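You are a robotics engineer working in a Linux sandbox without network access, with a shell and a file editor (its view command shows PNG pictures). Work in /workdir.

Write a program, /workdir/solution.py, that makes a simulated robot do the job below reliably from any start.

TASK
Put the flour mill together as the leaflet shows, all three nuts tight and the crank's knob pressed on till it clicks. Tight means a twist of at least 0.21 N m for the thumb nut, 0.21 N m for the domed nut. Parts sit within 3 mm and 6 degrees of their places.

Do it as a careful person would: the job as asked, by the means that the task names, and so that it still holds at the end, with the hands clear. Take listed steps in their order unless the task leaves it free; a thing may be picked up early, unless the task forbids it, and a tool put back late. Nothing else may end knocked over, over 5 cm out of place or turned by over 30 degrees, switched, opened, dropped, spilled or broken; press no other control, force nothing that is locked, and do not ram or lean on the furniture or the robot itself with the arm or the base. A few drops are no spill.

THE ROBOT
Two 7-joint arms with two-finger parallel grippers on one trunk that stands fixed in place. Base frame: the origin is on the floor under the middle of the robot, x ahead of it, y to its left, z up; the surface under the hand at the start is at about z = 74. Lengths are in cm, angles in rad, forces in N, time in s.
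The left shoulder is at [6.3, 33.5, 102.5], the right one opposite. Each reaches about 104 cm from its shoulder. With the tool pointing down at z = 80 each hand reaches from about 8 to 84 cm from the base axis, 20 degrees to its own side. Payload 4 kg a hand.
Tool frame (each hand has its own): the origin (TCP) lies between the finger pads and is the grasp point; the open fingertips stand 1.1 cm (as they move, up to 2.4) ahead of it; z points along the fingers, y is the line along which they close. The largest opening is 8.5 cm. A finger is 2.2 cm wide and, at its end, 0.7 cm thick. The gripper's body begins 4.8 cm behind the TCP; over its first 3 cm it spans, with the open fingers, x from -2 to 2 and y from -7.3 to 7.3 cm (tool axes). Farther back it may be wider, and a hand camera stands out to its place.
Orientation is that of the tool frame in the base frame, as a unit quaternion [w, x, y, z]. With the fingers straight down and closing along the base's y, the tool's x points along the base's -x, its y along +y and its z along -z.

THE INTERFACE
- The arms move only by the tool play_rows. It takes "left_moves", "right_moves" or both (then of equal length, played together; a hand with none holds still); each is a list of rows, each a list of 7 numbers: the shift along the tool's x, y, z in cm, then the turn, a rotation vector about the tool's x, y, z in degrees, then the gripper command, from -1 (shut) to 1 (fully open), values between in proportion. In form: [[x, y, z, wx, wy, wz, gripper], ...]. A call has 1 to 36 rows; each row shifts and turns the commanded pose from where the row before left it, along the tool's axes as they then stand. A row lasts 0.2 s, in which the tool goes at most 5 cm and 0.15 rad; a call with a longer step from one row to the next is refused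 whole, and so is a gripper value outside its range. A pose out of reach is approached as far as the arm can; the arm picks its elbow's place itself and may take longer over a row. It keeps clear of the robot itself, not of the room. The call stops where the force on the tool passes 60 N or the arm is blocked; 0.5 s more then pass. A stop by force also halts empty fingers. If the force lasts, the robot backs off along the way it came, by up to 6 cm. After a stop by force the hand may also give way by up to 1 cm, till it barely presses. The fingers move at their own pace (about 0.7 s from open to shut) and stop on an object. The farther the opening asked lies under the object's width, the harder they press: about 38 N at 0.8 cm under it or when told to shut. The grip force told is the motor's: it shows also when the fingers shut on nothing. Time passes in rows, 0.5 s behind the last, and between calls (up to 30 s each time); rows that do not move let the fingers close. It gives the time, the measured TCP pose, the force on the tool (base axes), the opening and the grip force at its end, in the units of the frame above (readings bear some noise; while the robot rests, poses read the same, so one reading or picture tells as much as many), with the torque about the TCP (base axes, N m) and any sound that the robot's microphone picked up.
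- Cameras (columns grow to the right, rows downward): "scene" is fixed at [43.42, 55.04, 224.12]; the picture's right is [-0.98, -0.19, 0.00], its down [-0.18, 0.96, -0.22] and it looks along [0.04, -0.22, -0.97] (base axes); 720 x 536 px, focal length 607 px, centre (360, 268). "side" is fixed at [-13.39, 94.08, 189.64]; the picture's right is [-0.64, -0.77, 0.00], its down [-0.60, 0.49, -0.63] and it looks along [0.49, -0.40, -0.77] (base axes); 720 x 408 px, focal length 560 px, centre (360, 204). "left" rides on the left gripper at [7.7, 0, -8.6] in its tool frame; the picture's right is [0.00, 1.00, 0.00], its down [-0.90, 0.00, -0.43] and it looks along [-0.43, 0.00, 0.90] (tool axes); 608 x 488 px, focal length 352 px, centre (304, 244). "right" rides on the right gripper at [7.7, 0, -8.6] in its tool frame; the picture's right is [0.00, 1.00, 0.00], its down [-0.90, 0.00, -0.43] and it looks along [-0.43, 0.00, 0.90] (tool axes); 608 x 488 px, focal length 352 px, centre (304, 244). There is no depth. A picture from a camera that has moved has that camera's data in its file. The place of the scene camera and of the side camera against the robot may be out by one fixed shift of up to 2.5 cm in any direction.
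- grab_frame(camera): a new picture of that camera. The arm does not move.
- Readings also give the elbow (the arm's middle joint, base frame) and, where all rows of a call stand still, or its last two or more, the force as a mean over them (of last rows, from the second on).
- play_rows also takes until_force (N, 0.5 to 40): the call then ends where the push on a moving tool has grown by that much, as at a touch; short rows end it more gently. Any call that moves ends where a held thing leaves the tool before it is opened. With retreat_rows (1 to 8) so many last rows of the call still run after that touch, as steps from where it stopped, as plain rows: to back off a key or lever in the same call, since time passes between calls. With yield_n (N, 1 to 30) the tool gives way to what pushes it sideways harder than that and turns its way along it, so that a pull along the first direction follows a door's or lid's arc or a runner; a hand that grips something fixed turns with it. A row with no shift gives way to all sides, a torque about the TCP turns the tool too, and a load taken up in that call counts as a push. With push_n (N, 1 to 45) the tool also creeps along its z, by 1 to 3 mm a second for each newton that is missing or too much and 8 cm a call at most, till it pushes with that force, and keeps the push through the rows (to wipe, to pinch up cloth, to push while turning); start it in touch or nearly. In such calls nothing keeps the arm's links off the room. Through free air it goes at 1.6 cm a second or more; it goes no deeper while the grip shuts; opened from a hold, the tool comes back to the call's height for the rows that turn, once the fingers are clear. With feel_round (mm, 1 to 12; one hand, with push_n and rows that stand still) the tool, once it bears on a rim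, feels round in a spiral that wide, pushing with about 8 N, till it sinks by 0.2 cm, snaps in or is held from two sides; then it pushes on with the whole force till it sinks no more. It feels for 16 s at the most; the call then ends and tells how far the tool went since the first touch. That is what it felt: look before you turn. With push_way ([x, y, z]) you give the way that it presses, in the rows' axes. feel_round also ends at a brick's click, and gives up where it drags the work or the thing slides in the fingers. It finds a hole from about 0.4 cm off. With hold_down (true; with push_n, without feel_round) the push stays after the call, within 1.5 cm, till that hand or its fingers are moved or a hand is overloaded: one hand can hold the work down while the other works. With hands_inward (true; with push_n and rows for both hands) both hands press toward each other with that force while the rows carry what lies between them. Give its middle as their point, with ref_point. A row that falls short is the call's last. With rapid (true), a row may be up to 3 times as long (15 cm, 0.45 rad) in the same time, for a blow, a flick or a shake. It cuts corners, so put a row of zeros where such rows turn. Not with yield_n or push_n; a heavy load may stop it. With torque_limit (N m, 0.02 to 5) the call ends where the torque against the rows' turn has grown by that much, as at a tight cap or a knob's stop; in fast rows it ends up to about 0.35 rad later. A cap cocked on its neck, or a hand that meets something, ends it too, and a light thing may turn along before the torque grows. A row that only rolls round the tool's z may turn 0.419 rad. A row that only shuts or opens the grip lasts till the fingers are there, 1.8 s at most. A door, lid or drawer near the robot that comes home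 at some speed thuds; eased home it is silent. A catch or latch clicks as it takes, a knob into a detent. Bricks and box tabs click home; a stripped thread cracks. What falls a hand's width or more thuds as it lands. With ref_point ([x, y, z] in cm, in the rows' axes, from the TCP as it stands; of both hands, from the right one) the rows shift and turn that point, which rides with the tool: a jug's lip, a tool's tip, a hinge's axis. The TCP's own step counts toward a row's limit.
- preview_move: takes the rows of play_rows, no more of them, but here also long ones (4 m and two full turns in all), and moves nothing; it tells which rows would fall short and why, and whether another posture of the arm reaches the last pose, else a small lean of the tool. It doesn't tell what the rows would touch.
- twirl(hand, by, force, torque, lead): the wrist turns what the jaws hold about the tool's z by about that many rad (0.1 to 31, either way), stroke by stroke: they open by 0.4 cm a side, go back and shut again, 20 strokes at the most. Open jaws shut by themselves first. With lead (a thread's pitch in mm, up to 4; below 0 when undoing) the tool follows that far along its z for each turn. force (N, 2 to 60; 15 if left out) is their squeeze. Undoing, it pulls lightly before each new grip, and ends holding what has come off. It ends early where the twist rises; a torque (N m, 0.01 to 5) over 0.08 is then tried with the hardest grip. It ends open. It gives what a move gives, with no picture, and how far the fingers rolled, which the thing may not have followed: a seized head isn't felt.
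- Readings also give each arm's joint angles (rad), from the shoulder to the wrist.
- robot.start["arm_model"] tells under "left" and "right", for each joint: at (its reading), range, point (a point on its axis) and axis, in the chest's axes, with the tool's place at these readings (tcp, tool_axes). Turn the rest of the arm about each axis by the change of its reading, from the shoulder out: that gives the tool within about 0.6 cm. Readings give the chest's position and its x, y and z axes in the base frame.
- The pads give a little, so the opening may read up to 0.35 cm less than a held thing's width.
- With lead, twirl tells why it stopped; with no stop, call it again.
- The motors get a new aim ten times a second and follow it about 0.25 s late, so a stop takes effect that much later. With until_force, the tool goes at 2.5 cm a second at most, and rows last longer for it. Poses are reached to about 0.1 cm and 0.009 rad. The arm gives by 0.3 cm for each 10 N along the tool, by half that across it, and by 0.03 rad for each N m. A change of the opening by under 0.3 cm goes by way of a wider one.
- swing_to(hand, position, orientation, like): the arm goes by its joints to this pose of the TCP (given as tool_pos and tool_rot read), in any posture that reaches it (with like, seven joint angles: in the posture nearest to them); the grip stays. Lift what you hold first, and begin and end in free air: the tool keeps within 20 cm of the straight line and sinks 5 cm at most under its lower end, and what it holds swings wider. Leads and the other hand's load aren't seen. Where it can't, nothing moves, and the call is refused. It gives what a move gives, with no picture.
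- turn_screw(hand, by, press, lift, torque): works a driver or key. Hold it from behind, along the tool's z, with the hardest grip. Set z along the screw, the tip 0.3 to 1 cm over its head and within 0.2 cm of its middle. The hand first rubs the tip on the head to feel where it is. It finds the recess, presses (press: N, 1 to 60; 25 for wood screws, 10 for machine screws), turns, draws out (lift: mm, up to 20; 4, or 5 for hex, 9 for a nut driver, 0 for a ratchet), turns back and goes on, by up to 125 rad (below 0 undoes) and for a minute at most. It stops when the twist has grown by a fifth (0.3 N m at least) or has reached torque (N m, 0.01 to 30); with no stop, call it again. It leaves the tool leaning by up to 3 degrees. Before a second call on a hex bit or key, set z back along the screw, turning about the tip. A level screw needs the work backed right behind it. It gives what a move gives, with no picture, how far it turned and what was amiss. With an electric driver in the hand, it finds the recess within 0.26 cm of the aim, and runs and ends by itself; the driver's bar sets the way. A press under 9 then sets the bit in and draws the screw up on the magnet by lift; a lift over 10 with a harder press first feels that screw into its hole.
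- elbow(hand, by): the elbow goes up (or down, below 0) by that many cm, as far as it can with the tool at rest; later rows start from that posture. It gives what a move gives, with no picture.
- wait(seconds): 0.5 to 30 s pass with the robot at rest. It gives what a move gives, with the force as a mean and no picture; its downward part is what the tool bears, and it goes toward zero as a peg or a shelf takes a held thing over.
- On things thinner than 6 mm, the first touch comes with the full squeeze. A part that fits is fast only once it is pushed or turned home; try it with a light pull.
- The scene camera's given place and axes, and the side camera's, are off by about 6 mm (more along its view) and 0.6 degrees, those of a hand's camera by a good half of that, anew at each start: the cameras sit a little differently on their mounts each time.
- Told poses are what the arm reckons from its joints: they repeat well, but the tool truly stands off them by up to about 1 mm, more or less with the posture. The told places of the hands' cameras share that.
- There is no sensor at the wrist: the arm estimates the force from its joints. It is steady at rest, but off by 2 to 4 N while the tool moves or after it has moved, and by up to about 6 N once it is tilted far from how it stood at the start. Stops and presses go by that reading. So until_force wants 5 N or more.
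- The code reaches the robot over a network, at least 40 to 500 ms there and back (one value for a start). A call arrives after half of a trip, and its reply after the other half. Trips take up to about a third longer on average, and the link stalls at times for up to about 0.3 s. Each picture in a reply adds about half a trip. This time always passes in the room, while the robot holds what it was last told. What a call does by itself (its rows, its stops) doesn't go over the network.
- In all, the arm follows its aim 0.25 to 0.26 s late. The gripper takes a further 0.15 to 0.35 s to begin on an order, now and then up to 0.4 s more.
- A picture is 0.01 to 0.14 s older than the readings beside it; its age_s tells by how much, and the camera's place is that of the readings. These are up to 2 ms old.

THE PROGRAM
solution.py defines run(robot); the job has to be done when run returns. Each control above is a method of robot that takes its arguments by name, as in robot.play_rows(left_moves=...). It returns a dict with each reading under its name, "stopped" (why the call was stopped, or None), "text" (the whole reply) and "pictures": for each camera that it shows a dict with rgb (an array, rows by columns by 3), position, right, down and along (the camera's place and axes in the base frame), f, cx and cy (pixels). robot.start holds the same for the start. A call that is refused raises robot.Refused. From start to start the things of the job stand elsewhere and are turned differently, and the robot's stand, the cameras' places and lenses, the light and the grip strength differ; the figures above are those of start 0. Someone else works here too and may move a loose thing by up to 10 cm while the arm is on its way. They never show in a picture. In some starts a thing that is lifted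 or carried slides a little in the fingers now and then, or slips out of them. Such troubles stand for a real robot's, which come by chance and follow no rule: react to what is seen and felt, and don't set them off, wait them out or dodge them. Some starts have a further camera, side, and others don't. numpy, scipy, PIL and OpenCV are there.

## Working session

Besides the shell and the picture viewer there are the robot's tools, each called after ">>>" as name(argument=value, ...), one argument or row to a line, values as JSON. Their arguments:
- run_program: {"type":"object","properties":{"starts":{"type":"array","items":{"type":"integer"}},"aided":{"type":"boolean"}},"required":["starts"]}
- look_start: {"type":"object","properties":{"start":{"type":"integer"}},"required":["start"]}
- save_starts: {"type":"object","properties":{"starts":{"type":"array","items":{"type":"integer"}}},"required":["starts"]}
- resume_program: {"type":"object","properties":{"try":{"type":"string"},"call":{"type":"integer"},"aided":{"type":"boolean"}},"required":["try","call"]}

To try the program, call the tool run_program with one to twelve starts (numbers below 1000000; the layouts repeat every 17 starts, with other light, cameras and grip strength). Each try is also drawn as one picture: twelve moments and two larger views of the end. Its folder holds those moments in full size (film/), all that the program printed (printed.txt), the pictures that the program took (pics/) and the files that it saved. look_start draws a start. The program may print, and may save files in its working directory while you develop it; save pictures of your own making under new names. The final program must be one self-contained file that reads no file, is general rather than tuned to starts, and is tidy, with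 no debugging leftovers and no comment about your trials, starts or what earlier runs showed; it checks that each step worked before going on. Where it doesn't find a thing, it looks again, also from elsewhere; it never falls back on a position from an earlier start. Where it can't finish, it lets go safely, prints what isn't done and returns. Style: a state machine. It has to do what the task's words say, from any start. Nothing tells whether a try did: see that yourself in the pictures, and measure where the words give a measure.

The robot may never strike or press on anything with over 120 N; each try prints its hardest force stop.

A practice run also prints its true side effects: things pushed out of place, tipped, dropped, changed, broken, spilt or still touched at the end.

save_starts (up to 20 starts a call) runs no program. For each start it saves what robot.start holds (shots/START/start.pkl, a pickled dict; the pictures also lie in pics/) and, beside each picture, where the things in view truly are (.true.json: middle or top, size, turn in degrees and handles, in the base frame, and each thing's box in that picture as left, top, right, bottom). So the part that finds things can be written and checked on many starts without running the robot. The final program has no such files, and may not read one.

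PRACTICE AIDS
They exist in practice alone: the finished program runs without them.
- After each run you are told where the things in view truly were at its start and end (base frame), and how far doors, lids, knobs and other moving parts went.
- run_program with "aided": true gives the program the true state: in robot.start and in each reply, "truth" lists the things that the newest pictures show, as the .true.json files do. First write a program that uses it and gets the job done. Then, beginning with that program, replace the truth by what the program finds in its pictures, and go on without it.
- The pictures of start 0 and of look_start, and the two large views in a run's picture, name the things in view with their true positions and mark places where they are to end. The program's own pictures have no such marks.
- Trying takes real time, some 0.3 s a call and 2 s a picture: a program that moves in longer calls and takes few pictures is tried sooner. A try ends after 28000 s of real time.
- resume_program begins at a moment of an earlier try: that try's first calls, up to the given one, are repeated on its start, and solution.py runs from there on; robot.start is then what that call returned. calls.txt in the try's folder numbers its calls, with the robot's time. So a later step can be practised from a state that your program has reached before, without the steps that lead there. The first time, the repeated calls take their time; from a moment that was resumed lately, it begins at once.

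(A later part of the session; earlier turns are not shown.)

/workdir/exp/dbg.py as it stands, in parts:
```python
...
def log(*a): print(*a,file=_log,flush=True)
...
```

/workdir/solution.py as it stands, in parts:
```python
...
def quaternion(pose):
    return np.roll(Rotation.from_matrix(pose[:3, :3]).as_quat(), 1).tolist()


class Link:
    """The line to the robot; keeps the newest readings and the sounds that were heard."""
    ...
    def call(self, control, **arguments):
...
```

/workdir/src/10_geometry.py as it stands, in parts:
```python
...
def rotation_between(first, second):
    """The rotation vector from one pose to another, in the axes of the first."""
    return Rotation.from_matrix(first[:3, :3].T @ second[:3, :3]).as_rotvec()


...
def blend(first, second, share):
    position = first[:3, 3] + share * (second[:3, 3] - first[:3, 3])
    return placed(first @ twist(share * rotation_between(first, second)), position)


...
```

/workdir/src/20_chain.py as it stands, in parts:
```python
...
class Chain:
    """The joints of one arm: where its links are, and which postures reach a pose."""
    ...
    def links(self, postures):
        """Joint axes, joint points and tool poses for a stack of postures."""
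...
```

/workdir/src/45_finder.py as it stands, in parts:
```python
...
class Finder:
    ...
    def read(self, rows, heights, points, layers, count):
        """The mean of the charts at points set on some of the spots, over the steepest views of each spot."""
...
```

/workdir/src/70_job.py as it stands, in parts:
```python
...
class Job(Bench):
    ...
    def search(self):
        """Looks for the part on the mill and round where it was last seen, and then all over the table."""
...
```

View /workdir/v/a.png

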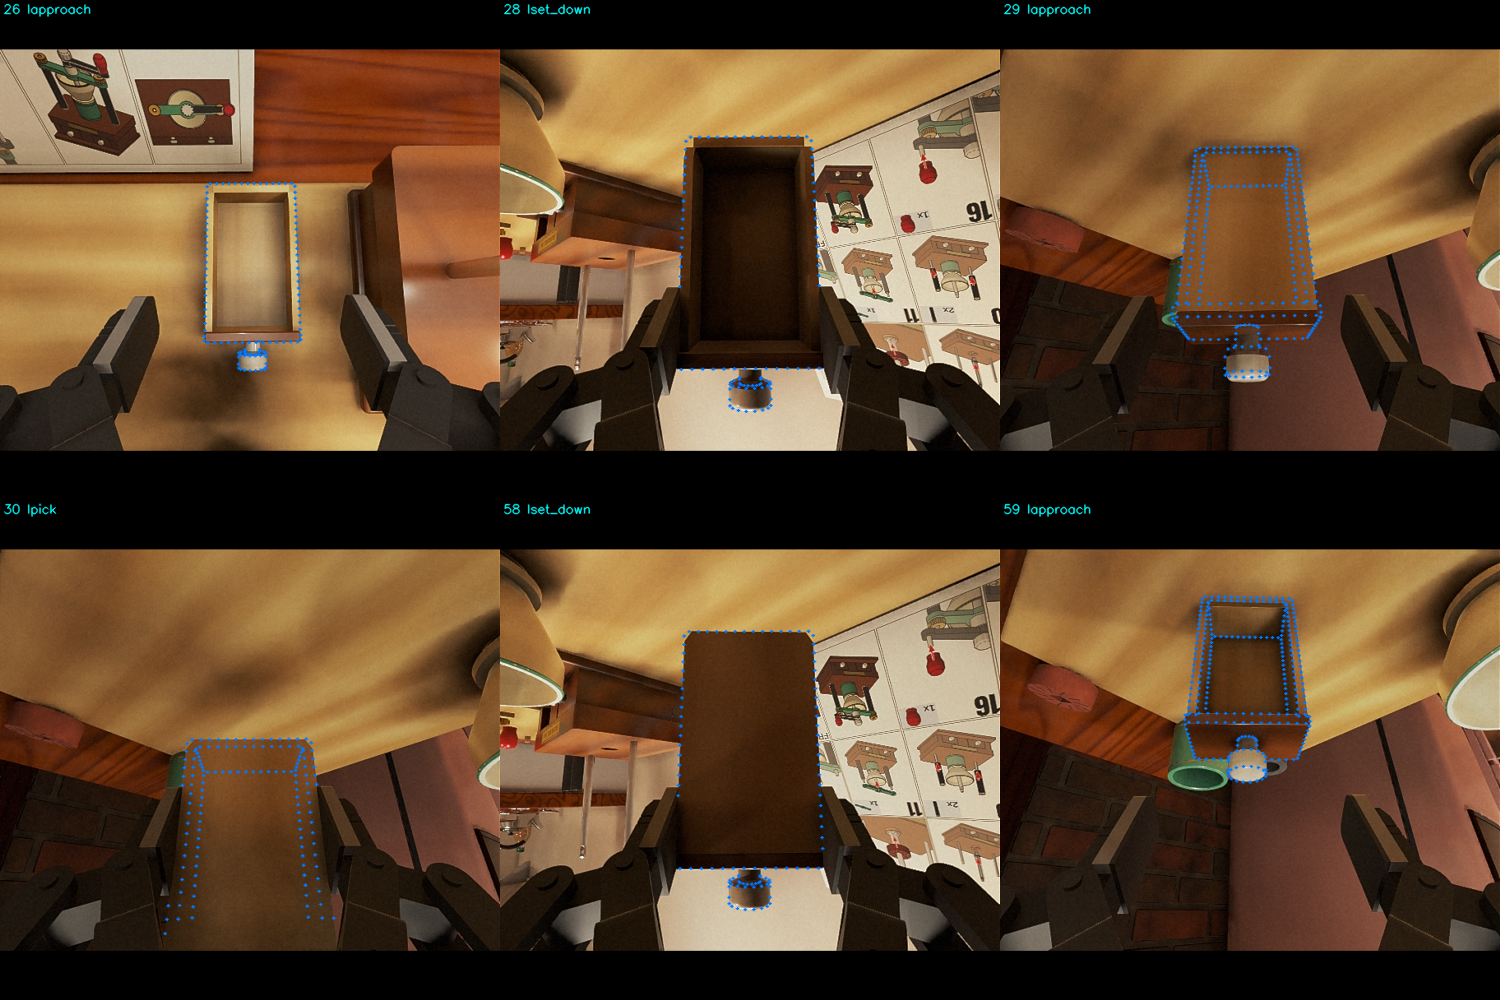

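```bash
cd /workdir && awk '/^# 22[2-8] /{f=1} /^# 229/{f=0} f' runs/015_start308/full.txt | grep -v "^right\|^chest\|moment\|grip" | cut -c1-400; grep -l "was blocked" runs/*/log.txt; grep -h "was blocked" runs/*/log.txt | sed -E 's/ +/ /g' | cut -c1-260; grep -h "refused" runs/*/log.txt runs/*/calls.txt | cut -c1-200 | sort | uniq -c | sort -rn | head
```

```text
# 222 play_rows time_s: 573.2
left_tool_pos: [45.36, 61.51, 89.88]
left_tool_rot: [-0.118, 0.877, -0.377, -0.275]
left_ft_force: [0.6, 3.5, -0.9]
left_joint angles: [-0.307, 0.738, -0.014, 1.454, 0.569, 1.3, 0.852]
left_elbow: [32.81, 42.11, 133.61]
left joints allow a turn about the tool's z of: [2.443, -5.236]
# 224 swing_to time_s: 579.2
left_tool_pos: [45.47, 79.21, 89.47]
left_tool_rot: [-0.282, 0.941, -0.155, 0.109]
left_ft_force: [0.6, -0.2, -0.3]
left_joint angles: [-0.923, 0.571, -0.187, 1.843, 1.087, 0.271, 0.126]
left_elbow: [19.21, 51.4, 137.91]
# 226 play_rows time_s: 582.4
left_tool_pos: [43.03, 69.7, 94.37]
left_tool_rot: [-0.126, 0.912, -0.04, 0.389]
left_ft_force: [-3.4, -1.1, 0.3]
left_joint angles: [-1.854, 0.672, -1.059, 2.128, 1.281, -0.01, -0.096]
left_elbow: [-2.01, 57.51, 135.81]
left joints allow a turn about the tool's z of: [4.887, -6.283]
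the left upper arm leant on something, up to 36 N
stops so far: 1
stopped in row 11 (left hand): the arm was blocked (upper arm on something outside); the commanded pose is now the measured one
# 228 play_rows time_s: 584.1
left_tool_pos: [42.99, 67.8, 94.85]
left_tool_rot: [-0.106, 0.903, -0.028, 0.416]
left_ft_force: [-3.2, -0.8, -0.9]
left_joint angles: [-1.878, 0.658, -1.051, 2.176, 1.26, -0.099, -0.105]
left_elbow: [-2.49, 56.79, 136.09]
left joints allow a turn about the tool's z of: [3.491, -5.76]
the left upper arm leant on something, up to 28 N
stops so far: 2
stopped in row 3 (left hand): the arm was blocked (upper arm on something outside); the commanded pose is now the measured one
runs/015_start308/log.txt
 #226 582s l play_14 [-5.22 37.33 94.43] F [-3 -1 0] w 5.65 part [-2.77 38.24 91.25] stopped in row 11 (left hand): the arm was blocked (upper arm on something outside); the commanded pose is now the measured one {'the left upper arm leant on something, up to 
 #228 584s l play_6 [-5.26 35.43 94.91] F [-3 -1 -1] w 5.65 part [-2.63 36.2 91.83] stopped in row 3 (left hand): the arm was blocked (upper arm on something outside); the commanded pose is now the measured one {'the left upper arm leant on something, up to 28
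     23 !! swing_to was refused: it found no way there; nothing moved
      2 !! SETBACK insert crank play_rows was refused: row 3 steps farther than a row can; nothing moved
      1 !! pillar swing_to was refused: it found no way there; nothing moved
      1 !! SETBACK carry feed worm swing_to was refused: it found no way there; nothing moved
```

```bash
cd /workdir && cat src/20_chain.py
```

```text
# ---------------------------------------------------------------- arm kinematics

class Chain:
    """The joints of one arm: where its links are, and which postures reach a pose."""

    SWIVELS = np.radians(np.arange(-70, 71, 10))

    def __init__(self, model, chest):
        self.low, self.high = np.array(model['range']).T
        self.axes, self.points = unit(model['axis']), np.array(model['point']) + chest
        self.rest = shift(*(np.array(model['tcp']) + chest))
        self.rest[:3, :3] = Rotation.from_matrix(np.array(model['tool_axes']).T).as_matrix()
        axes, points, tool = self.links(-np.array([model['at']]))
        self.axes, self.points, self.rest = axes[0], points[0], tool[0]
        self.signs = np.sign(self.axes.sum(1))
        self.shoulder = np.r_[self.points[0, :2], self.points[1, 2]]
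        self.lengths = np.diff(np.r_[self.points[1::2, 2], self.rest[2, 3]])

    def links(self, postures):
        """Joint axes, joint points and tool poses for a stack of postures."""
        frame = np.tile(np.eye(4), (len(postures), 1, 1))
        step, axes, points = frame.copy(), [], []
        for axis, point, angles in zip(self.axes, self.points, postures.T):
            axes.append(frame[:, :3, :3] @ axis)
            points.append(frame[:, :3, :3] @ point + frame[:, :3, 3])
            step[:, :3, :3] = Rotation.from_rotvec(np.outer(angles, axis)).as_matrix()
            step[:, :3, 3] = point - step[:, :3, :3] @ point
            frame = frame @ step
        return np.stack(axes, 1), np.stack(points, 1), frame @ self.rest

    def postures(self, poses):
        """Rough postures, [pose, choice, joint], over elbow swivels and both wrist flips."""
        upper, fore, hand = self.lengths
        line = poses[:, :3, 3] - hand * poses[:, :3, 2] - self.shoulder
        span = np.linalg.norm(line, axis=1)
        bend = np.arccos(np.clip((span ** 2 - upper ** 2 - fore ** 2) / (2 * upper * fore), -1, 1))
        rise = np.arctan2(fore * np.sin(bend), upper + fore * np.cos(bend))
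        along, count = unit(line), len(self.SWIVELS)
        side = unit(np.cross(UP, along))
        hinge = (np.cos(self.SWIVELS)[:, None] * side[:, None]
                 + np.sin(self.SWIVELS)[:, None] * np.cross(along, side)[:, None]).reshape(-1, 3)
        along, bend, rise = (np.repeat(value, count, 0) for value in (along, bend, rise))
        plane = np.stack([np.cross(hinge, along), hinge, along], -1)
        upper_arm = plane @ Rotation.from_rotvec(np.outer(-rise, [0, 1, 0])).as_matrix()
        forearm = plane @ Rotation.from_rotvec(np.outer(bend - rise, [0, 1, 0])).as_matrix()
        wrist = np.swapaxes(forearm, 1, 2) @ np.repeat(poses[:, :3, :3], count, 0) @ self.rest[:3, :3].T

        def roll_pitch_roll(matrix, flip):
            return [np.arctan2(flip * matrix[:, 1, 2], flip * matrix[:, 0, 2]),
                    flip * np.arccos(np.clip(matrix[:, 2, 2], -1, 1)),
                    np.arctan2(flip * matrix[:, 2, 1], -flip * matrix[:, 2, 0])]

        flips = [np.stack(roll_pitch_roll(upper_arm, 1) + [bend] + roll_pitch_roll(wrist, flip), -1)
                 for flip in (1, -1)]
        return np.concatenate([each.reshape(len(poses), count, 7) for each in flips], 1) * self.signs

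    def polished(self, posture, pose):
        """The exact posture next to a rough one."""
        for _ in range(6):
            axes, points, tool = (value[0] for value in self.links(posture[None]))
            jacobian = np.c_[np.cross(axes, tool[:3, 3] - points), 30 * axes].T
            error = np.r_[pose[:3, 3] - tool[:3, 3], 30 * tool[:3, :3] @ rotation_between(tool, pose)]
            posture = posture + jacobian.T @ np.linalg.solve(jacobian @ jacobian.T + 0.1 * np.eye(6), error)
        return posture

    def strain(self, postures, least=0.14):
        """How awkward postures are; infinite near a joint's end or a stretched elbow."""
        room = np.minimum(postures - self.low, self.high - postures)
        room[..., 3] = np.minimum(room[..., 3] + 0.07, postures[..., 3] - 0.3)
        cost = (np.maximum(0.55 - room, 0) ** 2).sum(-1) * 12
        cost += 0.6 * postures[..., 2] ** 2 + 0.1 * postures[..., 4] ** 2
        cost += 4 * np.maximum(0.4 - np.abs(postures[..., 5]), 0) + 3 * np.maximum(0.3 - postures[..., 1], 0)
        return np.where(room.min(-1) > least, cost, np.inf)

    def balls(self, postures):
        """Centres of balls of radius ARM_RADIUS along the links, and the tool poses."""
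        _, points, tool = self.links(postures)
        shares = np.linspace(0.2, 1, 5)[:, None]
        centres = [points[:, None, a] + shares * (points[:, None, b] - points[:, None, a])
                   for a, b in ((1, 3), (3, 5), (5, 6))]
        return np.concatenate(centres, 1), tool
```

```bash
cd /workdir && cat > tools/r1.py <<'E'
import glob,re,numpy as np
np.set_printoptions(precision=2,suppress=True,linewidth=200)
tot=0
for r in sorted(glob.glob('runs/01[0-9]_start*')):
    L=open(r+'/log.txt').read(); F={int(m[1]):m[2] for m in re.finditer(r'^# (\d+) (.*?)(?=^# |\Z)',open(r+'/full.txt').read(),re.S|re.M)}
    seen=set(F)|{int(x) for x in re.findall(r'look v\d+ call (\d+)',L)}; tot+=L.count(' swing ')
    for n in range(2,max(seen)):
        if n not in seen and n+1 in F:
            m=re.search(rf'#{n+1} \S+ (.) (\S+)',L); h='left' if m[1]=='l' else 'right'
            g=lambda k,w: np.array(eval(re.search(h+'_'+w+r': (\[.*\])',F[k])[1]))
            p=max(k for k in F if k<n); st=re.findall(r'^([A-Z_]+ .*?) cpu',L[:m.start()],re.M)[-1]
            print(r[5:],n,h[0],m[2],st,'\n    ',g(p,'joint angles'),g(p,'tool_pos'),'\n    ',g(n+1,'joint angles'),g(n+1,'tool_pos'))
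print(tot)
E
python tools/r1.py
```

```text
010_start12 75 r swing PICK drawer 
     [2.   0.54 1.01 2.   0.73 1.59 0.43] [ 30.9  -23.19 113.02] 
     [2.18 0.18 1.63 2.16 0.27 1.34 0.2 ] [ 24.09 -30.2  100.39]
010_start12 101 r swing PICK bearing 
     [-0.04  0.33  0.02  1.88 -1.26  1.49 -1.76] [ 43.01  -5.65 114.35] 
     [-0.78  0.3  -0.83  1.76 -0.5   1.54 -0.96] [ 32.82 -18.3  109.56]
010_start12 123 r swing PICK spindle 
     [-0.67  0.27 -0.56  1.83 -0.99  1.41 -1.11] [ 42.1  -13.1  115.33] 
     [-1.1   0.26 -1.12  1.74 -0.37  1.5  -0.63] [ 34.18 -22.51 110.08]
010_start12 149 r swing PICK lower millstone 
     [-0.05  0.21 -0.02  1.86 -1.16  1.39 -1.1 ] [ 42.15  -6.29 115.31] 
     [-0.78  0.25 -0.85  1.75 -0.44  1.49 -0.64] [ 33.93 -18.81 108.9 ]
010_start12 177 r swing PICK feed worm 
     [-0.82  0.37 -0.39  2.   -1.16  1.19 -1.29] [ 50.06 -25.53 107.57] 
     [-1.18  0.32 -1.04  1.82 -0.45  1.39 -0.72] [ 36.36 -24.8  107.87]
010_start12 202 r swing PICK upper millstone 
     [-0.04  0.2  -0.01  1.87 -1.16  1.39 -1.11] [ 42.09  -6.23 115.31] 
     [-0.78  0.25 -0.84  1.75 -0.44  1.49 -0.64] [ 33.79 -18.71 108.81]
010_start12 228 r swing PICK stone case 
     [-0.28  0.43 -0.36  1.57 -0.94  1.52 -1.15] [ 44.12  -7.54 115.25] 
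     [-1.58  0.31 -1.78  1.63  0.29  1.57 -0.2 ] [ 35.12 -37.99 112.08]
010_start12 253 r swing PICK hopper 
     [-0.37  0.49 -0.35  1.65 -1.03  1.55 -0.18] [ 45.38 -10.14 114.34] 
     [-0.95  0.38 -1.02  1.64 -0.38  1.57 -0.18] [ 35.77 -21.98 111.33]
010_start12 278 r swing PICK pillar 
     [-0.48  0.6  -0.63  1.56 -0.88  1.51 -1.94] [ 44.44  -9.1  114.39] 
     [-1.59  0.31 -1.78  1.64  0.3   1.57 -0.21] [ 35.15 -38.01 112.05]
010_start12 297 r swing PICK bridge bar 
     [ 0.63  0.15 -0.6   1.98  0.68  1.33  0.48] [ 32.53 -14.81 103.09] 
     [ 1.29  0.51 -0.09  1.93  0.93  1.47  0.51] [35.68 -9.6  99.9 ]
010_start12 299 r swing PICK bridge bar 
     [ 1.29  0.51 -0.09  1.93  0.93  1.47  0.51] [35.68 -9.6  99.9 ] 
     [1.21 0.51 0.36 2.13 0.86 1.62 0.15] [ 34.78 -33.63 107.76]
010_start12 323 r swing PICK bush 
     [-0.2   0.53 -0.31  1.57 -1.04  1.57 -1.87] [ 44.4   -5.19 114.38] 
     [-1.57  0.32 -1.77  1.63  0.3   1.58 -0.21] [ 35.17 -37.96 112.08]
010_start12 342 r swing PICK thumb nut 
     [-0.24  0.42 -0.39  1.59 -0.96  1.46 -1.16] [ 43.33  -4.49 115.29] 
     [-1.59  0.31 -1.78  1.64  0.3   1.57 -0.2 ] [ 35.11 -37.98 112.03]
010_start12 366 r swing PICK crank 
     [ 1.16  0.45 -0.28  2.05  1.01  1.68 -0.73] [ 35.52 -16.09 105.46] 
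     [ 1.56  0.62  0.28  2.05  0.97  1.77 -0.04] [ 34.13 -18.35 110.73]
010_start12 368 r swing PICK crank 
     [ 1.56  0.62  0.28  2.05  0.97  1.77 -0.04] [ 34.13 -18.35 110.73] 
     [ 1.56  0.59  0.28  2.03  0.98  1.8  -0.01] [ 34.14 -18.04 111.82]
010_start12 392 r swing PICK domed nut 
     [ 0.02  0.39 -0.01  1.6  -1.07  1.59 -1.1 ] [ 43.39  -4.6  115.39] 
     [-0.75  0.34 -0.85  1.61 -0.39  1.59 -0.64] [ 35.92 -20.13 110.85]
010_start12 414 r swing PICK knob 
     [-0.22  0.54 -0.32  1.57 -1.03  1.58 -1.88] [ 44.43  -5.59 114.32] 
     [-1.58  0.31 -1.78  1.64  0.3   1.57 -0.21] [ 35.08 -37.96 112.09]
010_start16 76 r swing PICK drawer 
     [-0.32  0.44 -0.36  1.54 -0.93  1.57 -1.15] [ 44.47  -9.33 115.81] 
     [-1.59  0.32 -1.78  1.64  0.3   1.58 -0.2 ] [ 35.05 -38.56 112.03]
010_start16 101 r swing PICK bearing 
     [-0.22  0.53 -0.31  1.57 -1.03  1.58 -1.87] [ 44.39  -5.71 114.28] 
     [-1.61  0.32 -1.8   1.64  0.3   1.57 -0.2 ] [ 34.91 -38.59 112.07]
010_start16 122 r swing PICK spindle 
     [-0.68  0.27 -0.56  1.83 -0.99  1.42 -1.1 ] [ 41.9  -13.62 115.3 ] 
     [-1.12  0.27 -1.11  1.74 -0.36  1.52 -0.61] [ 33.87 -23.4  109.99]
010_start16 175 r swing PICK feed worm 
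     [-0.27  0.65 -0.28  1.86 -1.29  1.58 -2.24] [ 43.8   -6.03 111.82] 
     [-0.55  0.43 -0.66  1.95 -0.64  1.38 -1.44] [ 29.97 -12.74 103.87]
010_start16 202 r swing PICK upper millstone 
     [-0.06  0.2  -0.01  1.88 -1.15  1.4  -1.09] [ 41.76  -6.84 115.28] 
     [-0.8   0.24 -0.84  1.76 -0.44  1.51 -0.62] [ 33.4  -19.64 108.79]
010_start16 226 r swing PICK stone case 
     [-0.29  0.43 -0.36  1.57 -0.93  1.54 -1.14] [ 43.95  -8.21 115.27] 
     [-1.61  0.31 -1.78  1.64  0.3   1.57 -0.19] [ 35.05 -38.64 112.08]
011_start3 819 l play_7 RECOVER crank 
     [ 0.01  0.41 -0.02  1.46 -0.26  1.24  1.48] [ 53.62  24.02 102.03] 
     [ 0.01  0.39 -0.02  1.4  -0.26  1.32  1.46] [ 53.65  24.09 104.77]
011_start3 874 l play_8 RECOVER crank 
     [ 0.18  0.45 -0.01  1.37  0.01  1.32  1.24] [ 53.83  23.9  101.72] 
     [ 0.18  0.43 -0.02  1.31  0.01  1.4   1.24] [ 53.75  23.94 104.62]
011_start4 411 l play_6 CARRY stone case 
     [-0.3   0.31 -0.03  1.67  1.97 -0.53  1.67] [ 71.17  36.33 113.93] 
     [-0.15  0.29 -0.1   1.68  1.44 -0.09  1.94] [ 75.53  34.02 119.46]
012_start19 135 l play_8 CARRY drawer 
     [ 1.76  0.37  2.04  1.96 -0.33  1.38  0.38] [ 32.8   27.91 103.99] 
     [ 1.62  0.3   1.77  2.13 -0.33  1.11  0.31] [32.78 27.88 97.02]
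012_start19 266 r play_10 CARRY feed worm 
     [ 1.2   0.8   0.21  1.35  1.68 -0.59 -1.45] [29.73 42.24 97.16] 
     [ 1.27  0.78  0.25  1.26  1.3  -0.02 -1.42] [ 44.3   43.47 105.6 ]
012_start24 212 l play_11 CARRY lower millstone 
     [ 1.21  0.23  0.47  1.82 -0.49  0.02 -0.01] [ 52.26 -12.57 115.59] 
     [ 1.84  0.27  1.33  1.84 -1.27 -0.19  0.62] [ 59.74   0.33 125.85]
012_start25 73 l play_8 CARRY drawer 
     [ 1.46  0.37  2.08  1.97 -0.32  1.37  0.7 ] [ 32.6   37.21 103.95] 
     [ 1.31  0.3   1.8   2.14 -0.32  1.1   0.66] [32.61 37.23 96.87]
012_start25 111 l play_8 CARRY drawer 
     [ 1.8   0.38  2.08  1.98 -0.34  1.37  0.38] [ 32.57  27.75 103.9 ] 
     [ 1.66  0.32  1.82  2.15 -0.35  1.1   0.33] [32.65 27.75 96.91]
012_start25 250 l play_6 CARRY feed worm 
     [-0.73  0.33 -0.07  1.89  2.05 -0.2   1.11] [ 57.33  66.38 103.06] 
     [-0.79  0.29 -0.25  2.07  1.48  0.14  1.44] [51.07 65.36 98.9 ]
012_start25 487 r play_13 SET_DOWN bush 
     [1.09 0.68 0.15 1.34 1.28 0.7  1.19] [ 63.04  17.13 107.91] 
     [1.14 0.67 0.2  1.35 1.7  0.   1.24] [ 51.11  35.9  108.58]
012_start26 116 l play_9 CARRY drawer 
     [ 0.01  0.13  0.24  1.96  2.31 -0.5  -1.62] [ 58.81  33.54 106.31] 
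     [ 0.06  0.19 -0.22  2.04  1.74  0.07 -1.64] [ 61.58  19.01 106.09]
012_start26 118 l play_11 CARRY drawer 
     [ 0.06  0.19 -0.22  2.04  1.74  0.07 -1.64] [ 61.58  19.01 106.09] 
     [ 0.34  0.22 -0.41  2.12  1.03  0.57 -1.55] [47.61 13.29 96.93]
012_start27 72 l play_8 CARRY drawer 
     [ 1.48  0.37  2.08  1.98 -0.32  1.36  0.7 ] [ 32.67  37.08 103.95] 
     [ 1.33  0.3   1.83  2.15 -0.33  1.1   0.67] [32.69 37.11 96.96]
012_start27 110 l play_8 CARRY drawer 
     [ 1.78  0.36  2.04  1.96 -0.32  1.37  0.35] [ 32.77  27.75 103.97] 
     [ 1.63  0.31  1.79  2.13 -0.34  1.11  0.33] [32.77 27.74 97.  ]
012_start27 541 l play_12 CARRY crank 
     [-1.09  0.3  -1.02  1.96 -0.92  0.8   1.93] [ 51.37  19.84 109.6 ] 
     [-0.61  0.4  -1.03  1.97 -1.58  0.11  1.53] [ 59.69   8.94 109.17]
012_start3 329 r play_8 SET_DOWN bearing 
     [ 0.7   0.6  -0.32  1.41 -0.87  0.32  1.54] [ 43.54  33.19 108.78] 
     [ 0.87  0.48 -0.29  1.74 -1.15 -0.08  1.27] [ 37.88  28.62 104.11]
012_start33 426 l play_11 CARRY upper millstone 
     [ 1.19  0.24  1.02  2.11  0.85  0.48 -1.46] [ 53.91  34.51 102.35] 
     [ 1.06 -0.07  1.21  2.37  1.13 -0.26 -0.86] [ 53.06  32.33 104.81]
013_start10 431 r play_13 SET_DOWN bearing 
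     [ 1.2   0.61  0.56  1.56  1.73 -0.24  1.  ] [ 56.46  22.84 104.36] 
     [0.84 0.69 0.13 1.55 1.14 0.31 0.9 ] [65.35  8.87 94.54]
013_start10 580 r play_12 SET_DOWN thumb nut 
     [ 0.99  0.56  0.03  1.55  1.88 -0.52 -1.56] [ 33.35  32.98 104.18] 
     [ 0.94  0.5  -0.01  1.58  1.31 -0.19 -1.72] [ 44.93  31.12 110.76]
013_start10 582 r play_12 SET_DOWN thumb nut 
     [ 0.94  0.5  -0.01  1.58  1.31 -0.19 -1.72] [ 44.93  31.12 110.76] 
     [ 0.84  0.44 -0.12  1.61  0.89  0.15 -2.02] [ 51.12  22.61 109.15]
013_start10 683 l play_36 SET_DOWN thumb nut 
     [ 0.57  0.55 -0.01  2.23  0.68  0.89  0.39] [33.21 32.85 84.05] 
     [ 1.35  1.    0.9   2.14  0.09  0.83 -2.05] [33.06 33.03 83.43]
013_start13 98 r play_12 SET_DOWN crank 
     [ 1.28  0.59  0.52  1.52  1.37 -0.02 -0.22] [ 55.79  26.01 109.87] 
     [ 0.57  0.5  -0.71  1.69  0.94  0.34  0.59] [ 36.7   25.26 104.1 ]
013_start13 769 r play_7 SET_DOWN bridge bar 
     [ 0.68  0.57  0.04  1.55 -1.62  0.35  1.38] [ 59.43  20.14 106.63] 
     [ 0.76  0.48 -0.15  1.57 -1.9  -0.38  1.46] [ 59.28  15.16 108.48]
013_start18 229 l play_10 SET_DOWN thumb nut 
     [ 0.74  0.36  0.45  1.63 -0.92  0.21  1.1 ] [ 70.03   4.62 114.55] 
     [ 1.39  0.29  0.69  1.92 -1.56 -0.58  0.96] [ 59.47   5.46 115.3 ]
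013_start18 288 r play_5 SET_DOWN bearing 
     [1.82 0.53 0.56 1.46 0.79 1.03 1.4 ] [ 36.57  18.55 111.1 ] 
     [1.75 0.59 0.44 1.58 0.93 0.95 1.18] [ 36.59  18.46 104.04]
013_start18 290 r play_5 SET_DOWN bearing 
     [1.75 0.59 0.44 1.58 0.93 0.95 1.18] [ 36.59  18.46 104.04] 
     [1.68 0.68 0.32 1.66 1.07 0.9  0.95] [36.6  18.42 97.07]
013_start18 292 r play_5 SET_DOWN bearing 
     [1.68 0.68 0.32 1.66 1.07 0.9  0.95] [36.6  18.42 97.07] 
     [1.63 0.8  0.25 1.7  1.2  0.87 0.74] [36.65 18.4  90.08]
013_start18 294 r play_5 SET_DOWN bearing 
     [1.63 0.8  0.25 1.7  1.2  0.87 0.74] [36.65 18.4  90.08] 
     [1.62 0.93 0.24 1.7  1.28 0.83 0.57] [36.6  18.48 83.63]
013_start21 167 l play_17 SET_DOWN bearing 
     [ 0.56  0.56  0.01  1.57  1.85 -0.64 -1.43] [ 54.18 -17.55 103.95] 
     [ 0.79  0.5  -0.09  1.72  1.51  0.48 -0.3 ] [ 59.91  -8.14 102.29]
013_start21 217 l play_12 PICK bush 
     [ 0.94  0.74  0.01  1.27 -0.91  0.45 -1.24] [ 43.7  -36.65 100.87] 
     [ 1.2   0.65  0.48  1.54 -1.21  0.01 -1.29] [ 58.58 -22.88 103.53]
013_start21 219 l play_9 PICK bush 
     [ 1.2   0.65  0.48  1.54 -1.21  0.01 -1.29] [ 58.58 -22.88 103.53] 
     [ 1.58  0.9   1.28  1.67 -1.21  0.27 -1.69] [ 62.39  -9.36 102.77]
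013_start21 221 l play_6 PICK bush 
     [ 1.58  0.9   1.28  1.67 -1.21  0.27 -1.69] [ 62.39  -9.36 102.77] 
     [ 1.55  1.02  1.42  1.68 -1.25  0.26 -1.76] [ 66.55  -2.94 104.24]
013_start21 223 l play_5 PICK bush 
     [ 1.55  1.02  1.42  1.68 -1.25  0.26 -1.76] [ 66.55  -2.94 104.24] 
     [ 1.49  1.09  1.45  1.68 -1.23  0.28 -1.84] [ 68.72   1.43 102.69]
013_start22 693 r play_18 SET_DOWN thumb nut 
     [ 1.07  0.8   0.12  1.62 -0.74 -0.02 -0.93] [46.92 25.98 85.26] 
     [ 1.62  0.91  0.51  1.92 -1.22 -0.7   0.19] [46.5  16.14 90.03]
013_start31 740 l play_36 SET_DOWN knob 
     [0.96 0.85 0.23 1.35 0.2  1.09 1.14] [49.43  0.72 83.52] 
     [ 1.11  0.35  1.02  1.91 -0.42  1.08 -0.91] [40.65 18.79 95.67]
013_start32 293 l play_8 PICK bush 
     [-0.01  0.31  0.04  1.92 -1.14  0.47 -1.26] [ 62.46  22.83 101.33] 
     [ 0.09  0.23 -0.12  1.98 -1.61 -0.19 -0.72] [ 64.79  26.77 106.14]
013_start32 364 l play_13 SET_DOWN drawer 
     [ 0.05  0.34  0.    1.54  1.12  0.57 -0.09] [ 73.4   44.58 117.59] 
     [ 0.17  0.28 -0.05  1.74  1.72  0.1  -0.28] [ 72.95  21.44 115.89]
013_start32 366 l play_16 SET_DOWN drawer 
     [ 0.17  0.28 -0.05  1.74  1.72  0.1  -0.28] [ 72.95  21.44 115.89] 
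     [ 0.4   0.22  0.04  1.94  2.19 -0.4  -0.36] [ 53.85   4.17 103.95]
013_start32 408 l play_9 SET_DOWN drawer 
     [ 0.22  0.47 -0.13  1.67  1.71 -0.42 -0.2 ] [ 66.63  -1.03 107.49] 
     [ 0.48  0.47  0.23  1.73  1.92 -0.26 -0.97] [ 68.85   7.96 101.64]
013_start6 66 l play_10 PICK upper millstone 
     [-0.56  0.48 -0.29  1.8  -0.74  0.28  0.71] [66.93 45.35 97.44] 
     [-0.01  0.25  0.17  2.2  -1.48 -0.29  1.11] [53.82 50.3  97.24]
013_start6 261 r play_14 SET_DOWN bearing 
     [ 0.28  0.41 -0.3   1.76  1.27  0.01 -1.38] [ 64.13   2.35 107.27] 
     [ 0.22  0.41 -0.49  1.89  1.86 -0.46 -1.27] [ 43.13  13.48 103.99]
013_start6 430 l play_7 SEARCH crank 
     [ 1.61  1.09  0.33  1.71  0.87  1.32 -0.07] [38.15  3.55 86.63] 
     [1.62 0.87 0.35 1.74 0.9  1.44 0.08] [38.07  3.5  96.86]
013_start6 467 r play_7 SEARCH crank 
     [ 1.62  1.03  0.13  1.82 -1.79 -1.28 -2.28] [37.64  8.   86.85] 
     [ 1.62  0.8   0.14  1.85 -1.81 -1.33 -2.08] [37.63  7.88 97.13]
013_start9 422 l play_11 PICK drawer 
     [-0.35  0.48 -0.14  1.48  0.83  0.1   0.14] [ 79.57  52.72 114.67] 
     [-0.73  0.55 -0.56  1.59  1.44 -0.56 -0.37] [ 77.49  37.65 118.56]
013_start9 629 l play_14 SET_DOWN stone case 
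     [-0.22  0.63 -0.28  1.32 -1.15  0.15 -2.13] [ 87.11  29.77 114.12] 
     [-0.26  0.57 -0.22  1.42 -1.93 -0.45 -1.92] [ 79.49  51.3  108.87]
014_start37 352 r play_16 APPROACH feed worm 
     [ 1.41  0.73  0.5   1.28  0.6   0.53 -1.19] [ 52.45  27.66 105.19] 
     [ 1.63  0.89  0.32  1.79  1.18  0.79 -2.47] [38.27 12.58 84.06]
014_start40 322 l play_11 CARRY lower millstone 
     [ 1.19  0.22  0.46  1.82 -0.38  0.04 -0.1 ] [ 52.44 -11.8  115.19] 
     [ 1.9   0.34  1.48  1.85 -0.88 -0.06  0.21] [ 59.69   0.55 125.51]
014_start44 132 l play_7 CARRY drawer 
     [ 1.81  0.35  2.06  1.97 -0.32  1.37  0.35] [ 32.58  27.89 103.95] 
     [ 1.65  0.28  1.77  2.14 -0.3   1.1   0.28] [32.68 27.85 96.9 ]
014_start44 618 l play_13 CARRY crank 
     [-1.16  0.3  -1.11  1.96 -0.9   0.79  1.92] [ 50.69  19.24 110.51] 
     [-0.74  0.36 -1.17  1.98 -1.57  0.14  1.52] [ 58.18   8.1  112.73]
014_start44 900 r play_19 SET_DOWN domed nut 
     [ 1.4   0.93  0.22  1.38 -0.58  0.23 -1.11] [28.59 39.54 82.63] 
     [ 1.61  0.89  0.21  1.85 -0.92 -0.83  0.23] [31.92 31.32 90.07]
014_start44 902 r play_5 SET_DOWN domed nut 
     [ 1.61  0.89  0.21  1.85 -0.92 -0.83  0.23] [31.92 31.32 90.07] 
     [ 1.6   1.04  0.18  1.82 -0.86 -0.91  0.12] [31.95 31.37 83.29]
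014_start45 217 l play_11 CARRY lower millstone 
     [ 0.44  0.62  1.1   1.62  1.17 -0.04  1.61] [ 73.08  62.82 117.09] 
     [ 0.69  0.33  1.11  1.82  1.89 -0.27  1.31] [ 68.87  45.78 114.47]
014_start47 327 l play_17 SET_DOWN feed worm 
     [ 0.32  0.22 -0.09  1.94 -1.77 -0.27 -0.73] [ 63.43  16.72 107.91] 
     [ 0.48  0.37  0.05  1.92 -1.13  0.18 -0.23] [58.73  2.96 99.13]
014_start47 668 l play_12 SET_DOWN crank 
     [-0.45  0.2   0.07  1.22  1.05 -0.02  0.9 ] [ 67.37  66.46 153.51] 
     [-0.69  0.2   0.06  1.36  1.75 -0.84  0.51] [ 66.17  57.16 139.99]
015_start136 241 l play_10 CARRY lower millstone 
     [ 0.89  0.45  0.19  2.   -0.56  0.22 -0.68] [44.53 -4.08 89.39] 
     [ 1.23  0.3   0.64  2.14 -0.57 -0.12 -0.43] [ 53.11   2.7  100.46]
015_start136 722 r play_10 SET_DOWN knob 
     [ 0.56  0.48 -0.41  1.45 -0.74  0.41  1.85] [ 43.58  28.07 113.95] 
     [ 0.87  0.41 -0.2   1.55 -1.13 -0.06  1.52] [ 45.15  30.38 118.6 ]
015_start136 724 r play_11 SET_DOWN knob 
     [ 0.87  0.41 -0.2   1.55 -1.13 -0.06  1.52] [ 45.15  30.38 118.6 ] 
     [ 1.03  0.37 -0.23  1.63 -1.99 -0.62  1.73] [ 42.31  21.86 111.1 ]
015_start308 69 l play_8 CARRY drawer 
     [ 1.45  0.37  2.07  1.97 -0.32  1.37  0.7 ] [ 32.59  37.16 103.93] 
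     [ 1.31  0.3   1.8   2.14 -0.33  1.11  0.65] [32.71 37.19 96.99]
015_start308 128 l play_13 SET_DOWN drawer 
     [-1.06  0.7  -0.56  1.81  1.3   0.45 -0.1 ] [51.2  73.27 86.49] 
     [-1.57  0.47 -0.59  2.17  1.64 -0.57 -0.71] [45.7  62.43 96.97]
015_start308 225 l play_14 SET_DOWN drawer 
     [-0.92  0.57 -0.19  1.84  1.09  0.27  0.13] [45.47 79.21 89.47] 
     [-1.85  0.67 -1.06  2.13  1.28 -0.01 -0.1 ] [43.03 69.7  94.37]
015_start308 227 l play_6 SET_DOWN drawer 
     [-1.85  0.67 -1.06  2.13  1.28 -0.01 -0.1 ] [43.03 69.7  94.37] 
     [-1.88  0.66 -1.05  2.18  1.26 -0.1  -0.1 ] [42.99 67.8  94.85]
015_start308 254 l play_8 CARRY drawer 
     [ 1.8   0.36  2.06  1.97 -0.33  1.37  0.36] [ 32.65  27.73 103.92] 
     [ 1.64  0.31  1.79  2.13 -0.34  1.11  0.31] [32.67 27.68 96.98]
015_start49 446 r play_9 SET_DOWN bush 
     [ 0.93  0.72  0.36  1.28  1.26 -0.07  1.83] [ 70.58  22.05 110.87] 
     [ 0.89  0.66  0.23  1.35  1.83 -0.4   1.58] [ 57.81  27.67 106.09]
12484
```

```bash
cd /workdir && export OMP_NUM_THREADS=1 OPENBLAS_NUM_THREADS=1; cat > tools/r2.py <<'E'
from off import *
OK=[];NO=[]
for r in sorted(glob.glob('runs/01[2-9]_start*')):
    S=sorted(glob.glob(r+'/s0*.pkl'))
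    if not S: continue
    s=pickle.load(open(S[0],'rb')); C={h:Chain(s['arm'][h],np.array(s['read']['chest position'])) for h in('left','right')}
    L=open(r+'/log.txt').read(); F={int(m[1]):m[2] for m in re.finditer(r'^# (\d+) (.*?)(?=^# |\Z)',open(r+'/full.txt').read(),re.S|re.M)}
    seen=set(F)|{int(x) for x in re.findall(r'look v\d+ call (\d+)',L)}; H={int(m[1]):(m[2],m[3],'part [' in m[4]) for m in re.finditer(r'#(\d+) \S+ (.) (\S+)(.*)',L)}
    K=sorted(F)
    for p,n in zip(K,K[1:]):
        h='left' if H[n][0]=='l' else 'right'; ref=n-1 not in seen
        if H[n][1]!='swing' and not ref: continue
        g=lambda k: np.array(eval(re.search(h+r'_joint angles: (\[.*\])',F[k])[1]))
        a,b=g(p),g(n); ax,pt,tool=C[h].links(np.linspace(a,b,25))
        J=np.concatenate([np.cross(ax,(tool[:,None,:3,3]-pt)/100),ax],2); sv=np.linalg.svd(J,compute_uv=False)
        (NO if ref else OK).append((sv[:,-1].min(),sv[0,-1],sv[-1,-1],H[n][2],a[5]*b[5]<0,r[5:],n,a,b))
pickle.dump((OK,NO),open('v/sw.pkl','wb'))
for load in (0,1):
  for name,X in (('ok',OK),('no',NO)):
    x=np.array([e[0] for e in X if e[3]==load]); print(name,'load',load,len(x),np.histogram(x,[0,.01,.02,.03,.04,.05,.06,.08,.1,.15,1])[0])
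E
python tools/r2.py
```

```text
ok load 0 7769 [  33   29   42   27   29   36  205  807 2928 3633]
no load 0 3 [0 0 0 0 0 0 0 0 1 2]
ok load 1 3023 [  21   25   12    6   18   34  190  326  996 1395]
no load 1 57 [ 7  9  7 10  2  2 11  1  1  7]
```

```bash
cd /workdir && export OMP_NUM_THREADS=1 OPENBLAS_NUM_THREADS=1; cat > tools/r3.py <<'E'
from off import *
OK,NO=pickle.load(open('v/sw.pkl','rb'))
s=pickle.load(open(sorted(glob.glob('runs/015_start308/s0*.pkl'))[0],'rb')); C=Chain(s['arm']['left'],np.array(s['read']['chest position']))
def feats(e):
    ax,pt,tool=C.links(np.linspace(e[7],e[8],25)); g=tool[:,2,:3]; t=np.degrees(np.arccos(np.clip(g@g[0],-1,1)))
    dev=max(np.degrees(np.linalg.norm(rotation_between(T,blend(tool[0],tool[-1],k/24)))) for k,T in enumerate(tool))
    return t.max(),t.max()-t[-1],dev,np.abs(e[8]-e[7]).max(),min(tool[0,2,3],tool[-1,2,3])-tool[:,2,3].min()
for name,X in (('ok',OK),('no',NO)):
    E=[e for e in X if e[3] and e[0]<.07]; f=np.array([feats(e) for e in E]); print(name,len(E),'flip',np.mean([e[4] for e in E])); print(np.percentile(f,[5,25,50,75,95],axis=0).T.round(1))
    for e in [e for e in E if e[0]<.04][::3][:14]: print(e[5],e[6],e[7].round(2),e[8].round(2),np.round(e[:3],3))
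E
python tools/r3.py
```

```text
ok 204 flip 0.24019607843137256
[[ 0.1  1.7  6.1 16.2 36.8]
 [ 0.   0.   0.   0.   2.4]
 [ 0.1  0.6  1.5  2.4  5.8]
 [ 0.3  0.5  0.6  0.8  1.5]
 [ 0.   0.   0.   0.   0.1]]
012_start19 268 [ 1.27  0.78  0.25  1.26  1.3  -0.02 -1.42] [ 1.31  0.75  0.21  1.16  0.8   0.6  -1.23] [0.026 0.026 0.12 ]
012_start25 252 [-0.79  0.29 -0.25  2.07  1.48  0.14  1.44] [-1.1   0.24 -1.02  2.07  1.15  0.45  1.71] [0.024 0.024 0.068]
012_start26 203 [-0.51  0.42 -0.48  1.86  1.69  0.05 -1.57] [-0.34  0.31 -0.84  2.08  1.79  0.55 -1.92] [0.012 0.012 0.091]
012_start27 665 [ 1.65  0.09  1.76  2.14 -0.11  1.02  1.04] [-0.03  0.24  0.    1.57 -0.    1.33  0.82] [0.025 0.028 0.191]
012_start3 331 [ 0.87  0.48 -0.29  1.74 -1.15 -0.08  1.27] [ 0.92  0.84 -0.24  1.88 -0.12 -0.53  0.28] [0.039 0.039 0.189]
012_start33 378 [ 0.25  0.28  0.55  1.89 -1.36  0.76  1.63] [ 0.98  0.25  0.66  2.08 -1.76 -0.43  1.23] [0.004 0.131 0.079]
013_start18 285 [ 0.14  0.4  -0.46  1.88  1.26 -0.07 -0.98] [-0.28  0.48 -1.11  1.74  0.96  0.3  -0.58] [0.028 0.028 0.097]
013_start32 411 [ 0.39  0.35  0.19  1.8   1.4   0.07 -0.68] [ 0.26  0.24  0.06  1.86  0.82  0.43 -0.32] [0.018 0.018 0.096]
014_start34 281 [-0.    0.58 -0.04  1.43 -1.11  0.69  1.53] [ 0.49  0.43  0.26  1.74 -1.52  0.1   1.46] [0.019 0.132 0.019]
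014_start34 378 [ 0.2   0.4  -0.05  1.74 -1.39 -0.04  1.45] [ 0.55  0.27 -0.05  1.92 -1.81 -0.71  1.3 ] [0.015 0.015 0.126]
014_start40 357 [-0.06  0.29  0.13  1.92  1.72 -0.38 -1.49] [ 0.24  0.34 -0.45  1.93  1.39  0.99 -2.02] [0.005 0.069 0.164]
014_start44 620 [-0.74  0.36 -1.17  1.98 -1.57  0.14  1.52] [-0.26  0.4  -0.8   1.74 -2.04 -0.76  1.18] [0.009 0.025 0.142]
014_start47 667 [-0.25  0.28  0.05  1.1   0.85  0.44  0.9 ] [-0.45  0.2   0.07  1.22  1.05 -0.02  0.9 ] [0.02  0.087 0.02 ]
014_start48 315 [-0.29  0.48 -0.29  1.67 -1.07  0.53  1.76] [ 0.22  0.33 -0.1   1.86 -1.35 -0.08  1.4 ] [0.017 0.114 0.02 ]
no 39 flip 0.5897435897435898
[[ 4.2 11.6 17.1 25.8 40.3]
 [ 0.   0.   0.   0.   0. ]
 [ 0.3  1.2  2.4  3.7  4.9]
 [ 0.4  0.6  0.7  0.8  1. ]
 [ 0.   0.   0.   0.   1.6]]
012_start19 267 [ 1.2   0.8   0.21  1.35  1.68 -0.59 -1.45] [ 1.27  0.78  0.25  1.26  1.3  -0.02 -1.42] [0.023 0.107 0.026]
012_start26 117 [ 0.01  0.13  0.24  1.96  2.31 -0.5  -1.62] [ 0.06  0.19 -0.22  2.04  1.74  0.06 -1.64] [0.009 0.097 0.013]
012_start3 330 [ 0.7   0.6  -0.32  1.41 -0.87  0.32  1.54] [ 0.87  0.48 -0.29  1.74 -1.15 -0.08  1.27] [0.039 0.098 0.039]
013_start10 581 [ 0.99  0.56  0.03  1.55  1.88 -0.52 -1.56] [ 0.94  0.5  -0.01  1.58  1.31 -0.19 -1.72] [0.039 0.105 0.039]
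013_start13 770 [ 0.68  0.57  0.04  1.55 -1.62  0.35  1.38] [ 0.76  0.48 -0.15  1.57 -1.9  -0.38  1.46] [0.016 0.065 0.081]
013_start21 218 [ 0.94  0.74  0.    1.27 -0.91  0.45 -1.24] [ 1.2   0.65  0.48  1.54 -1.21  0.   -1.3 ] [0.038 0.112 0.038]
013_start32 365 [ 0.05  0.34  0.    1.54  1.12  0.57 -0.09] [ 0.17  0.28 -0.05  1.74  1.72  0.1  -0.28] [0.02  0.113 0.02 ]
013_start6 262 [ 0.28  0.41 -0.3   1.76  1.27  0.   -1.38] [ 0.22  0.41 -0.49  1.89  1.86 -0.46 -1.27] [0.02  0.024 0.091]
014_start45 218 [ 0.44  0.62  1.1   1.62  1.17 -0.04  1.61] [ 0.69  0.33  1.11  1.82  1.89 -0.26  1.31] [0.027 0.052 0.058]
015_start136 723 [ 0.56  0.48 -0.41  1.45 -0.74  0.41  1.85] [ 0.87  0.41 -0.2   1.55 -1.13 -0.06  1.52] [0.034 0.111 0.034]
015_start308 226 [-0.92  0.57 -0.19  1.84  1.09  0.27  0.13] [-1.85  0.67 -1.06  2.13  1.28 -0.01 -0.1 ] [0.039 0.075 0.039]
```

```bash
cd /workdir && awk '/^# 229 /{f=1} /^# 230/{f=0} f' runs/015_start308/full.txt | grep "left_joint\|left_tool"; grep -n "^22[0-5] " runs/015_start308/calls.txt; cat src/00* src/10* src/20* src/30* src/35* src/40* src/50* > solution.py; cat >> solution.py <<'E'

def run(robot):
    np.set_printoptions(precision=2,suppress=True,linewidth=200)
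    link=Link(robot); C=Chain(ARM,np.array(robot.start['chest position']))
    rd=lambda: np.array(link.readings['left_joint angles'])
    a=rd(); b=np.array(GOAL); print(a)
    def go(q,tag,like=True):
        P=C.links(q[None])[2][0]
        try:
            t=link.readings['time_s']; r=link.call('swing_to',hand='left',position=P[:3,3].tolist(),orientation=quaternion(P),**({'like':q.tolist()} if like else {}))
            print(tag,'ok',q,'->',rd(),r['stopped'],round(r['time_s']-t,1)); return True
        except Setback as e: print(tag,'NO',q); return False
    for s in (1,.85,.7,.55,.4,.25,.1):
        if go(a+s*(b-a),f'out {s}'):
            if not go(a,'  back'): go(a+[0,0,0,0,-.2,.2,0],'  back2'); go(a,'  back3')
E
python - <<'E'
import pickle,glob,re
s=pickle.load(open(sorted(glob.glob('/workdir/runs/015_start308/s0*.pkl'))[0],'rb'))
t=open('/workdir/runs/015_start308/full.txt').read(); g=re.search(r'left_joint angles: (.*)',t[t.index('# 229 '):])[1]
import numpy as np
arm={k:np.array(v).tolist() for k,v in s['arm']['left'].items()}
open('/workdir/solution.py','a').write(f'\nARM={arm}\nGOAL={g}\n')
E
```

```text
left_tool_pos: [41.38, 62.42, 96.92]
left_tool_rot: [-0.003, 0.886, 0.002, 0.463]
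left_joint angles: [-1.56, 0.403, -0.401, 2.238, 1.681, -0.73, -0.67]
220:220 573.2 s play_rows
221:221 573.5 s grab_frame
222:222 579.2 s swing_to
223:223 582.4 s play_rows
224:224 584.1 s play_rows
225:225 587.1 s swing_to
```

>>> resume_program(
  try="015_start308",
  call=222,
)

```text
start 308: the program ran to its end; ended at 596 s after 11 calls; force stops 0; side effects: mill drawer0 is still touched; picture: runs/016_start308/film.png
truly, at the start (base frame, cm): flour drawer middle [48.6, 49.7, 76.9], turned -90.0 degrees; flour drawer middle [48.6, 58.9, 76.9], turned -90.0 degrees; bronze bearing middle [33.1, -8.8, 76.4], turned -64.0 degrees; spindle middle [51.0, 15.3, 84.8], turned -90.0 degrees; lower millstone middle [50.7, 78.2, 75.6], turned 146.0 degrees; feed worm middle [29.7, 43.2, 76.7], turned 156.0 degrees; upper millstone middle [28.9, 74.5, 76.0], turned 108.0 degrees; stone case middle [37.9, 75.9, 77.9], turned 153.0 degrees; hopper middle [34.5, 50.5, 78.7], turned -90.0 degrees; black pillar middle [51.0, 8.0, 81.1], turned -90.0 degrees; black pillar middle [51.0, 1.2, 81.1], turned -90.0 degrees; bridge bar middle [31.7, 4.5, 76.5], turned -90.0 degrees; white bush middle [60.8, -7.0, 75.3], turned 95.0 degrees; crank middle [28.6, 24.3, 77.0], turned -95.0 degrees; thumb nut middle [38.0, 11.4, 75.9], turned -147.0 degrees; thumb nut middle [57.5, 18.9, 74.7], turned 170.0 degrees
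truly, at the end (base frame, cm): flour drawer middle [47.0, 80.4, 87.0], turned -105.0 degrees; flour drawer middle [46.0, 37.2, 77.9], turned -90.0 degrees; bronze bearing middle [33.1, -8.8, 76.4], turned -64.0 degrees; spindle middle [51.0, 15.3, 84.8], turned -90.0 degrees; lower millstone middle [50.7, 78.2, 75.6], turned 146.0 degrees; feed worm middle [29.7, 43.2, 76.7], turned 156.0 degrees; upper millstone middle [28.9, 74.5, 76.0], turned 108.0 degrees; stone case middle [37.9, 75.9, 77.9], turned 153.0 degrees; hopper middle [34.5, 50.5, 78.7], turned -90.0 degrees; black pillar middle [51.0, 8.0, 81.1], turned -90.0 degrees; black pillar middle [51.0, 1.2, 81.1], turned -90.0 degrees; bridge bar middle [31.7, 4.5, 76.5], turned -90.0 degrees; white bush middle [60.8, -7.0, 75.3], turned 95.0 degrees; crank middle [28.6, 24.3, 77.0], turned -95.0 degrees; thumb nut middle [38.0, 11.4, 75.9], turned -147.0 degrees; thumb nut middle [57.5, 18.9, 74.7], turned 170.0 degrees
[-0.93  0.57 -0.19  1.84  1.1   0.28  0.11]
out 1 NO [-1.56  0.4  -0.4   2.24  1.68 -0.73 -0.67]
out 0.85 NO [-1.46  0.43 -0.37  2.18  1.59 -0.58 -0.55]
out 0.7 NO [-1.37  0.45 -0.34  2.12  1.51 -0.43 -0.44]
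out 0.55 ok [-1.27  0.48 -0.31  2.06  1.42 -0.28 -0.32] -> [-1.28  0.48 -0.31  2.06  1.41 -0.28 -0.31] None 3.5
  back ok [-0.93  0.57 -0.19  1.84  1.1   0.28  0.11] -> [-0.93  0.57 -0.2   1.84  1.09  0.28  0.13] None 2.5
out 0.4 ok [-1.18  0.5  -0.28  2.    1.33 -0.13 -0.2 ] -> [-1.17  0.5  -0.26  2.    1.37 -0.13 -0.24] None 2.2
  back ok [-0.93  0.57 -0.19  1.84  1.1   0.28  0.11] -> [-0.9   0.57 -0.16  1.84  1.04  0.27  0.17] None 2.1
out 0.25 ok [-1.08  0.53 -0.25  1.94  1.25  0.03 -0.09] -> [-1.1   0.53 -0.26  1.94  1.19  0.03 -0.03] None 1.7
  back ok [-0.93  0.57 -0.19  1.84  1.1   0.28  0.11] -> [-0.91  0.57 -0.18  1.84  1.07  0.28  0.13] None 1.7
out 0.1 ok [-0.99  0.55 -0.21  1.88  1.16  0.18  0.03] -> [-1.    0.56 -0.23  1.88  1.14  0.19  0.05] None 1.3
  back ok [-0.93  0.57 -0.19  1.84  1.1   0.28  0.11] -> [-0.95  0.57 -0.23  1.84  1.14  0.29  0.08] None 1.3
```

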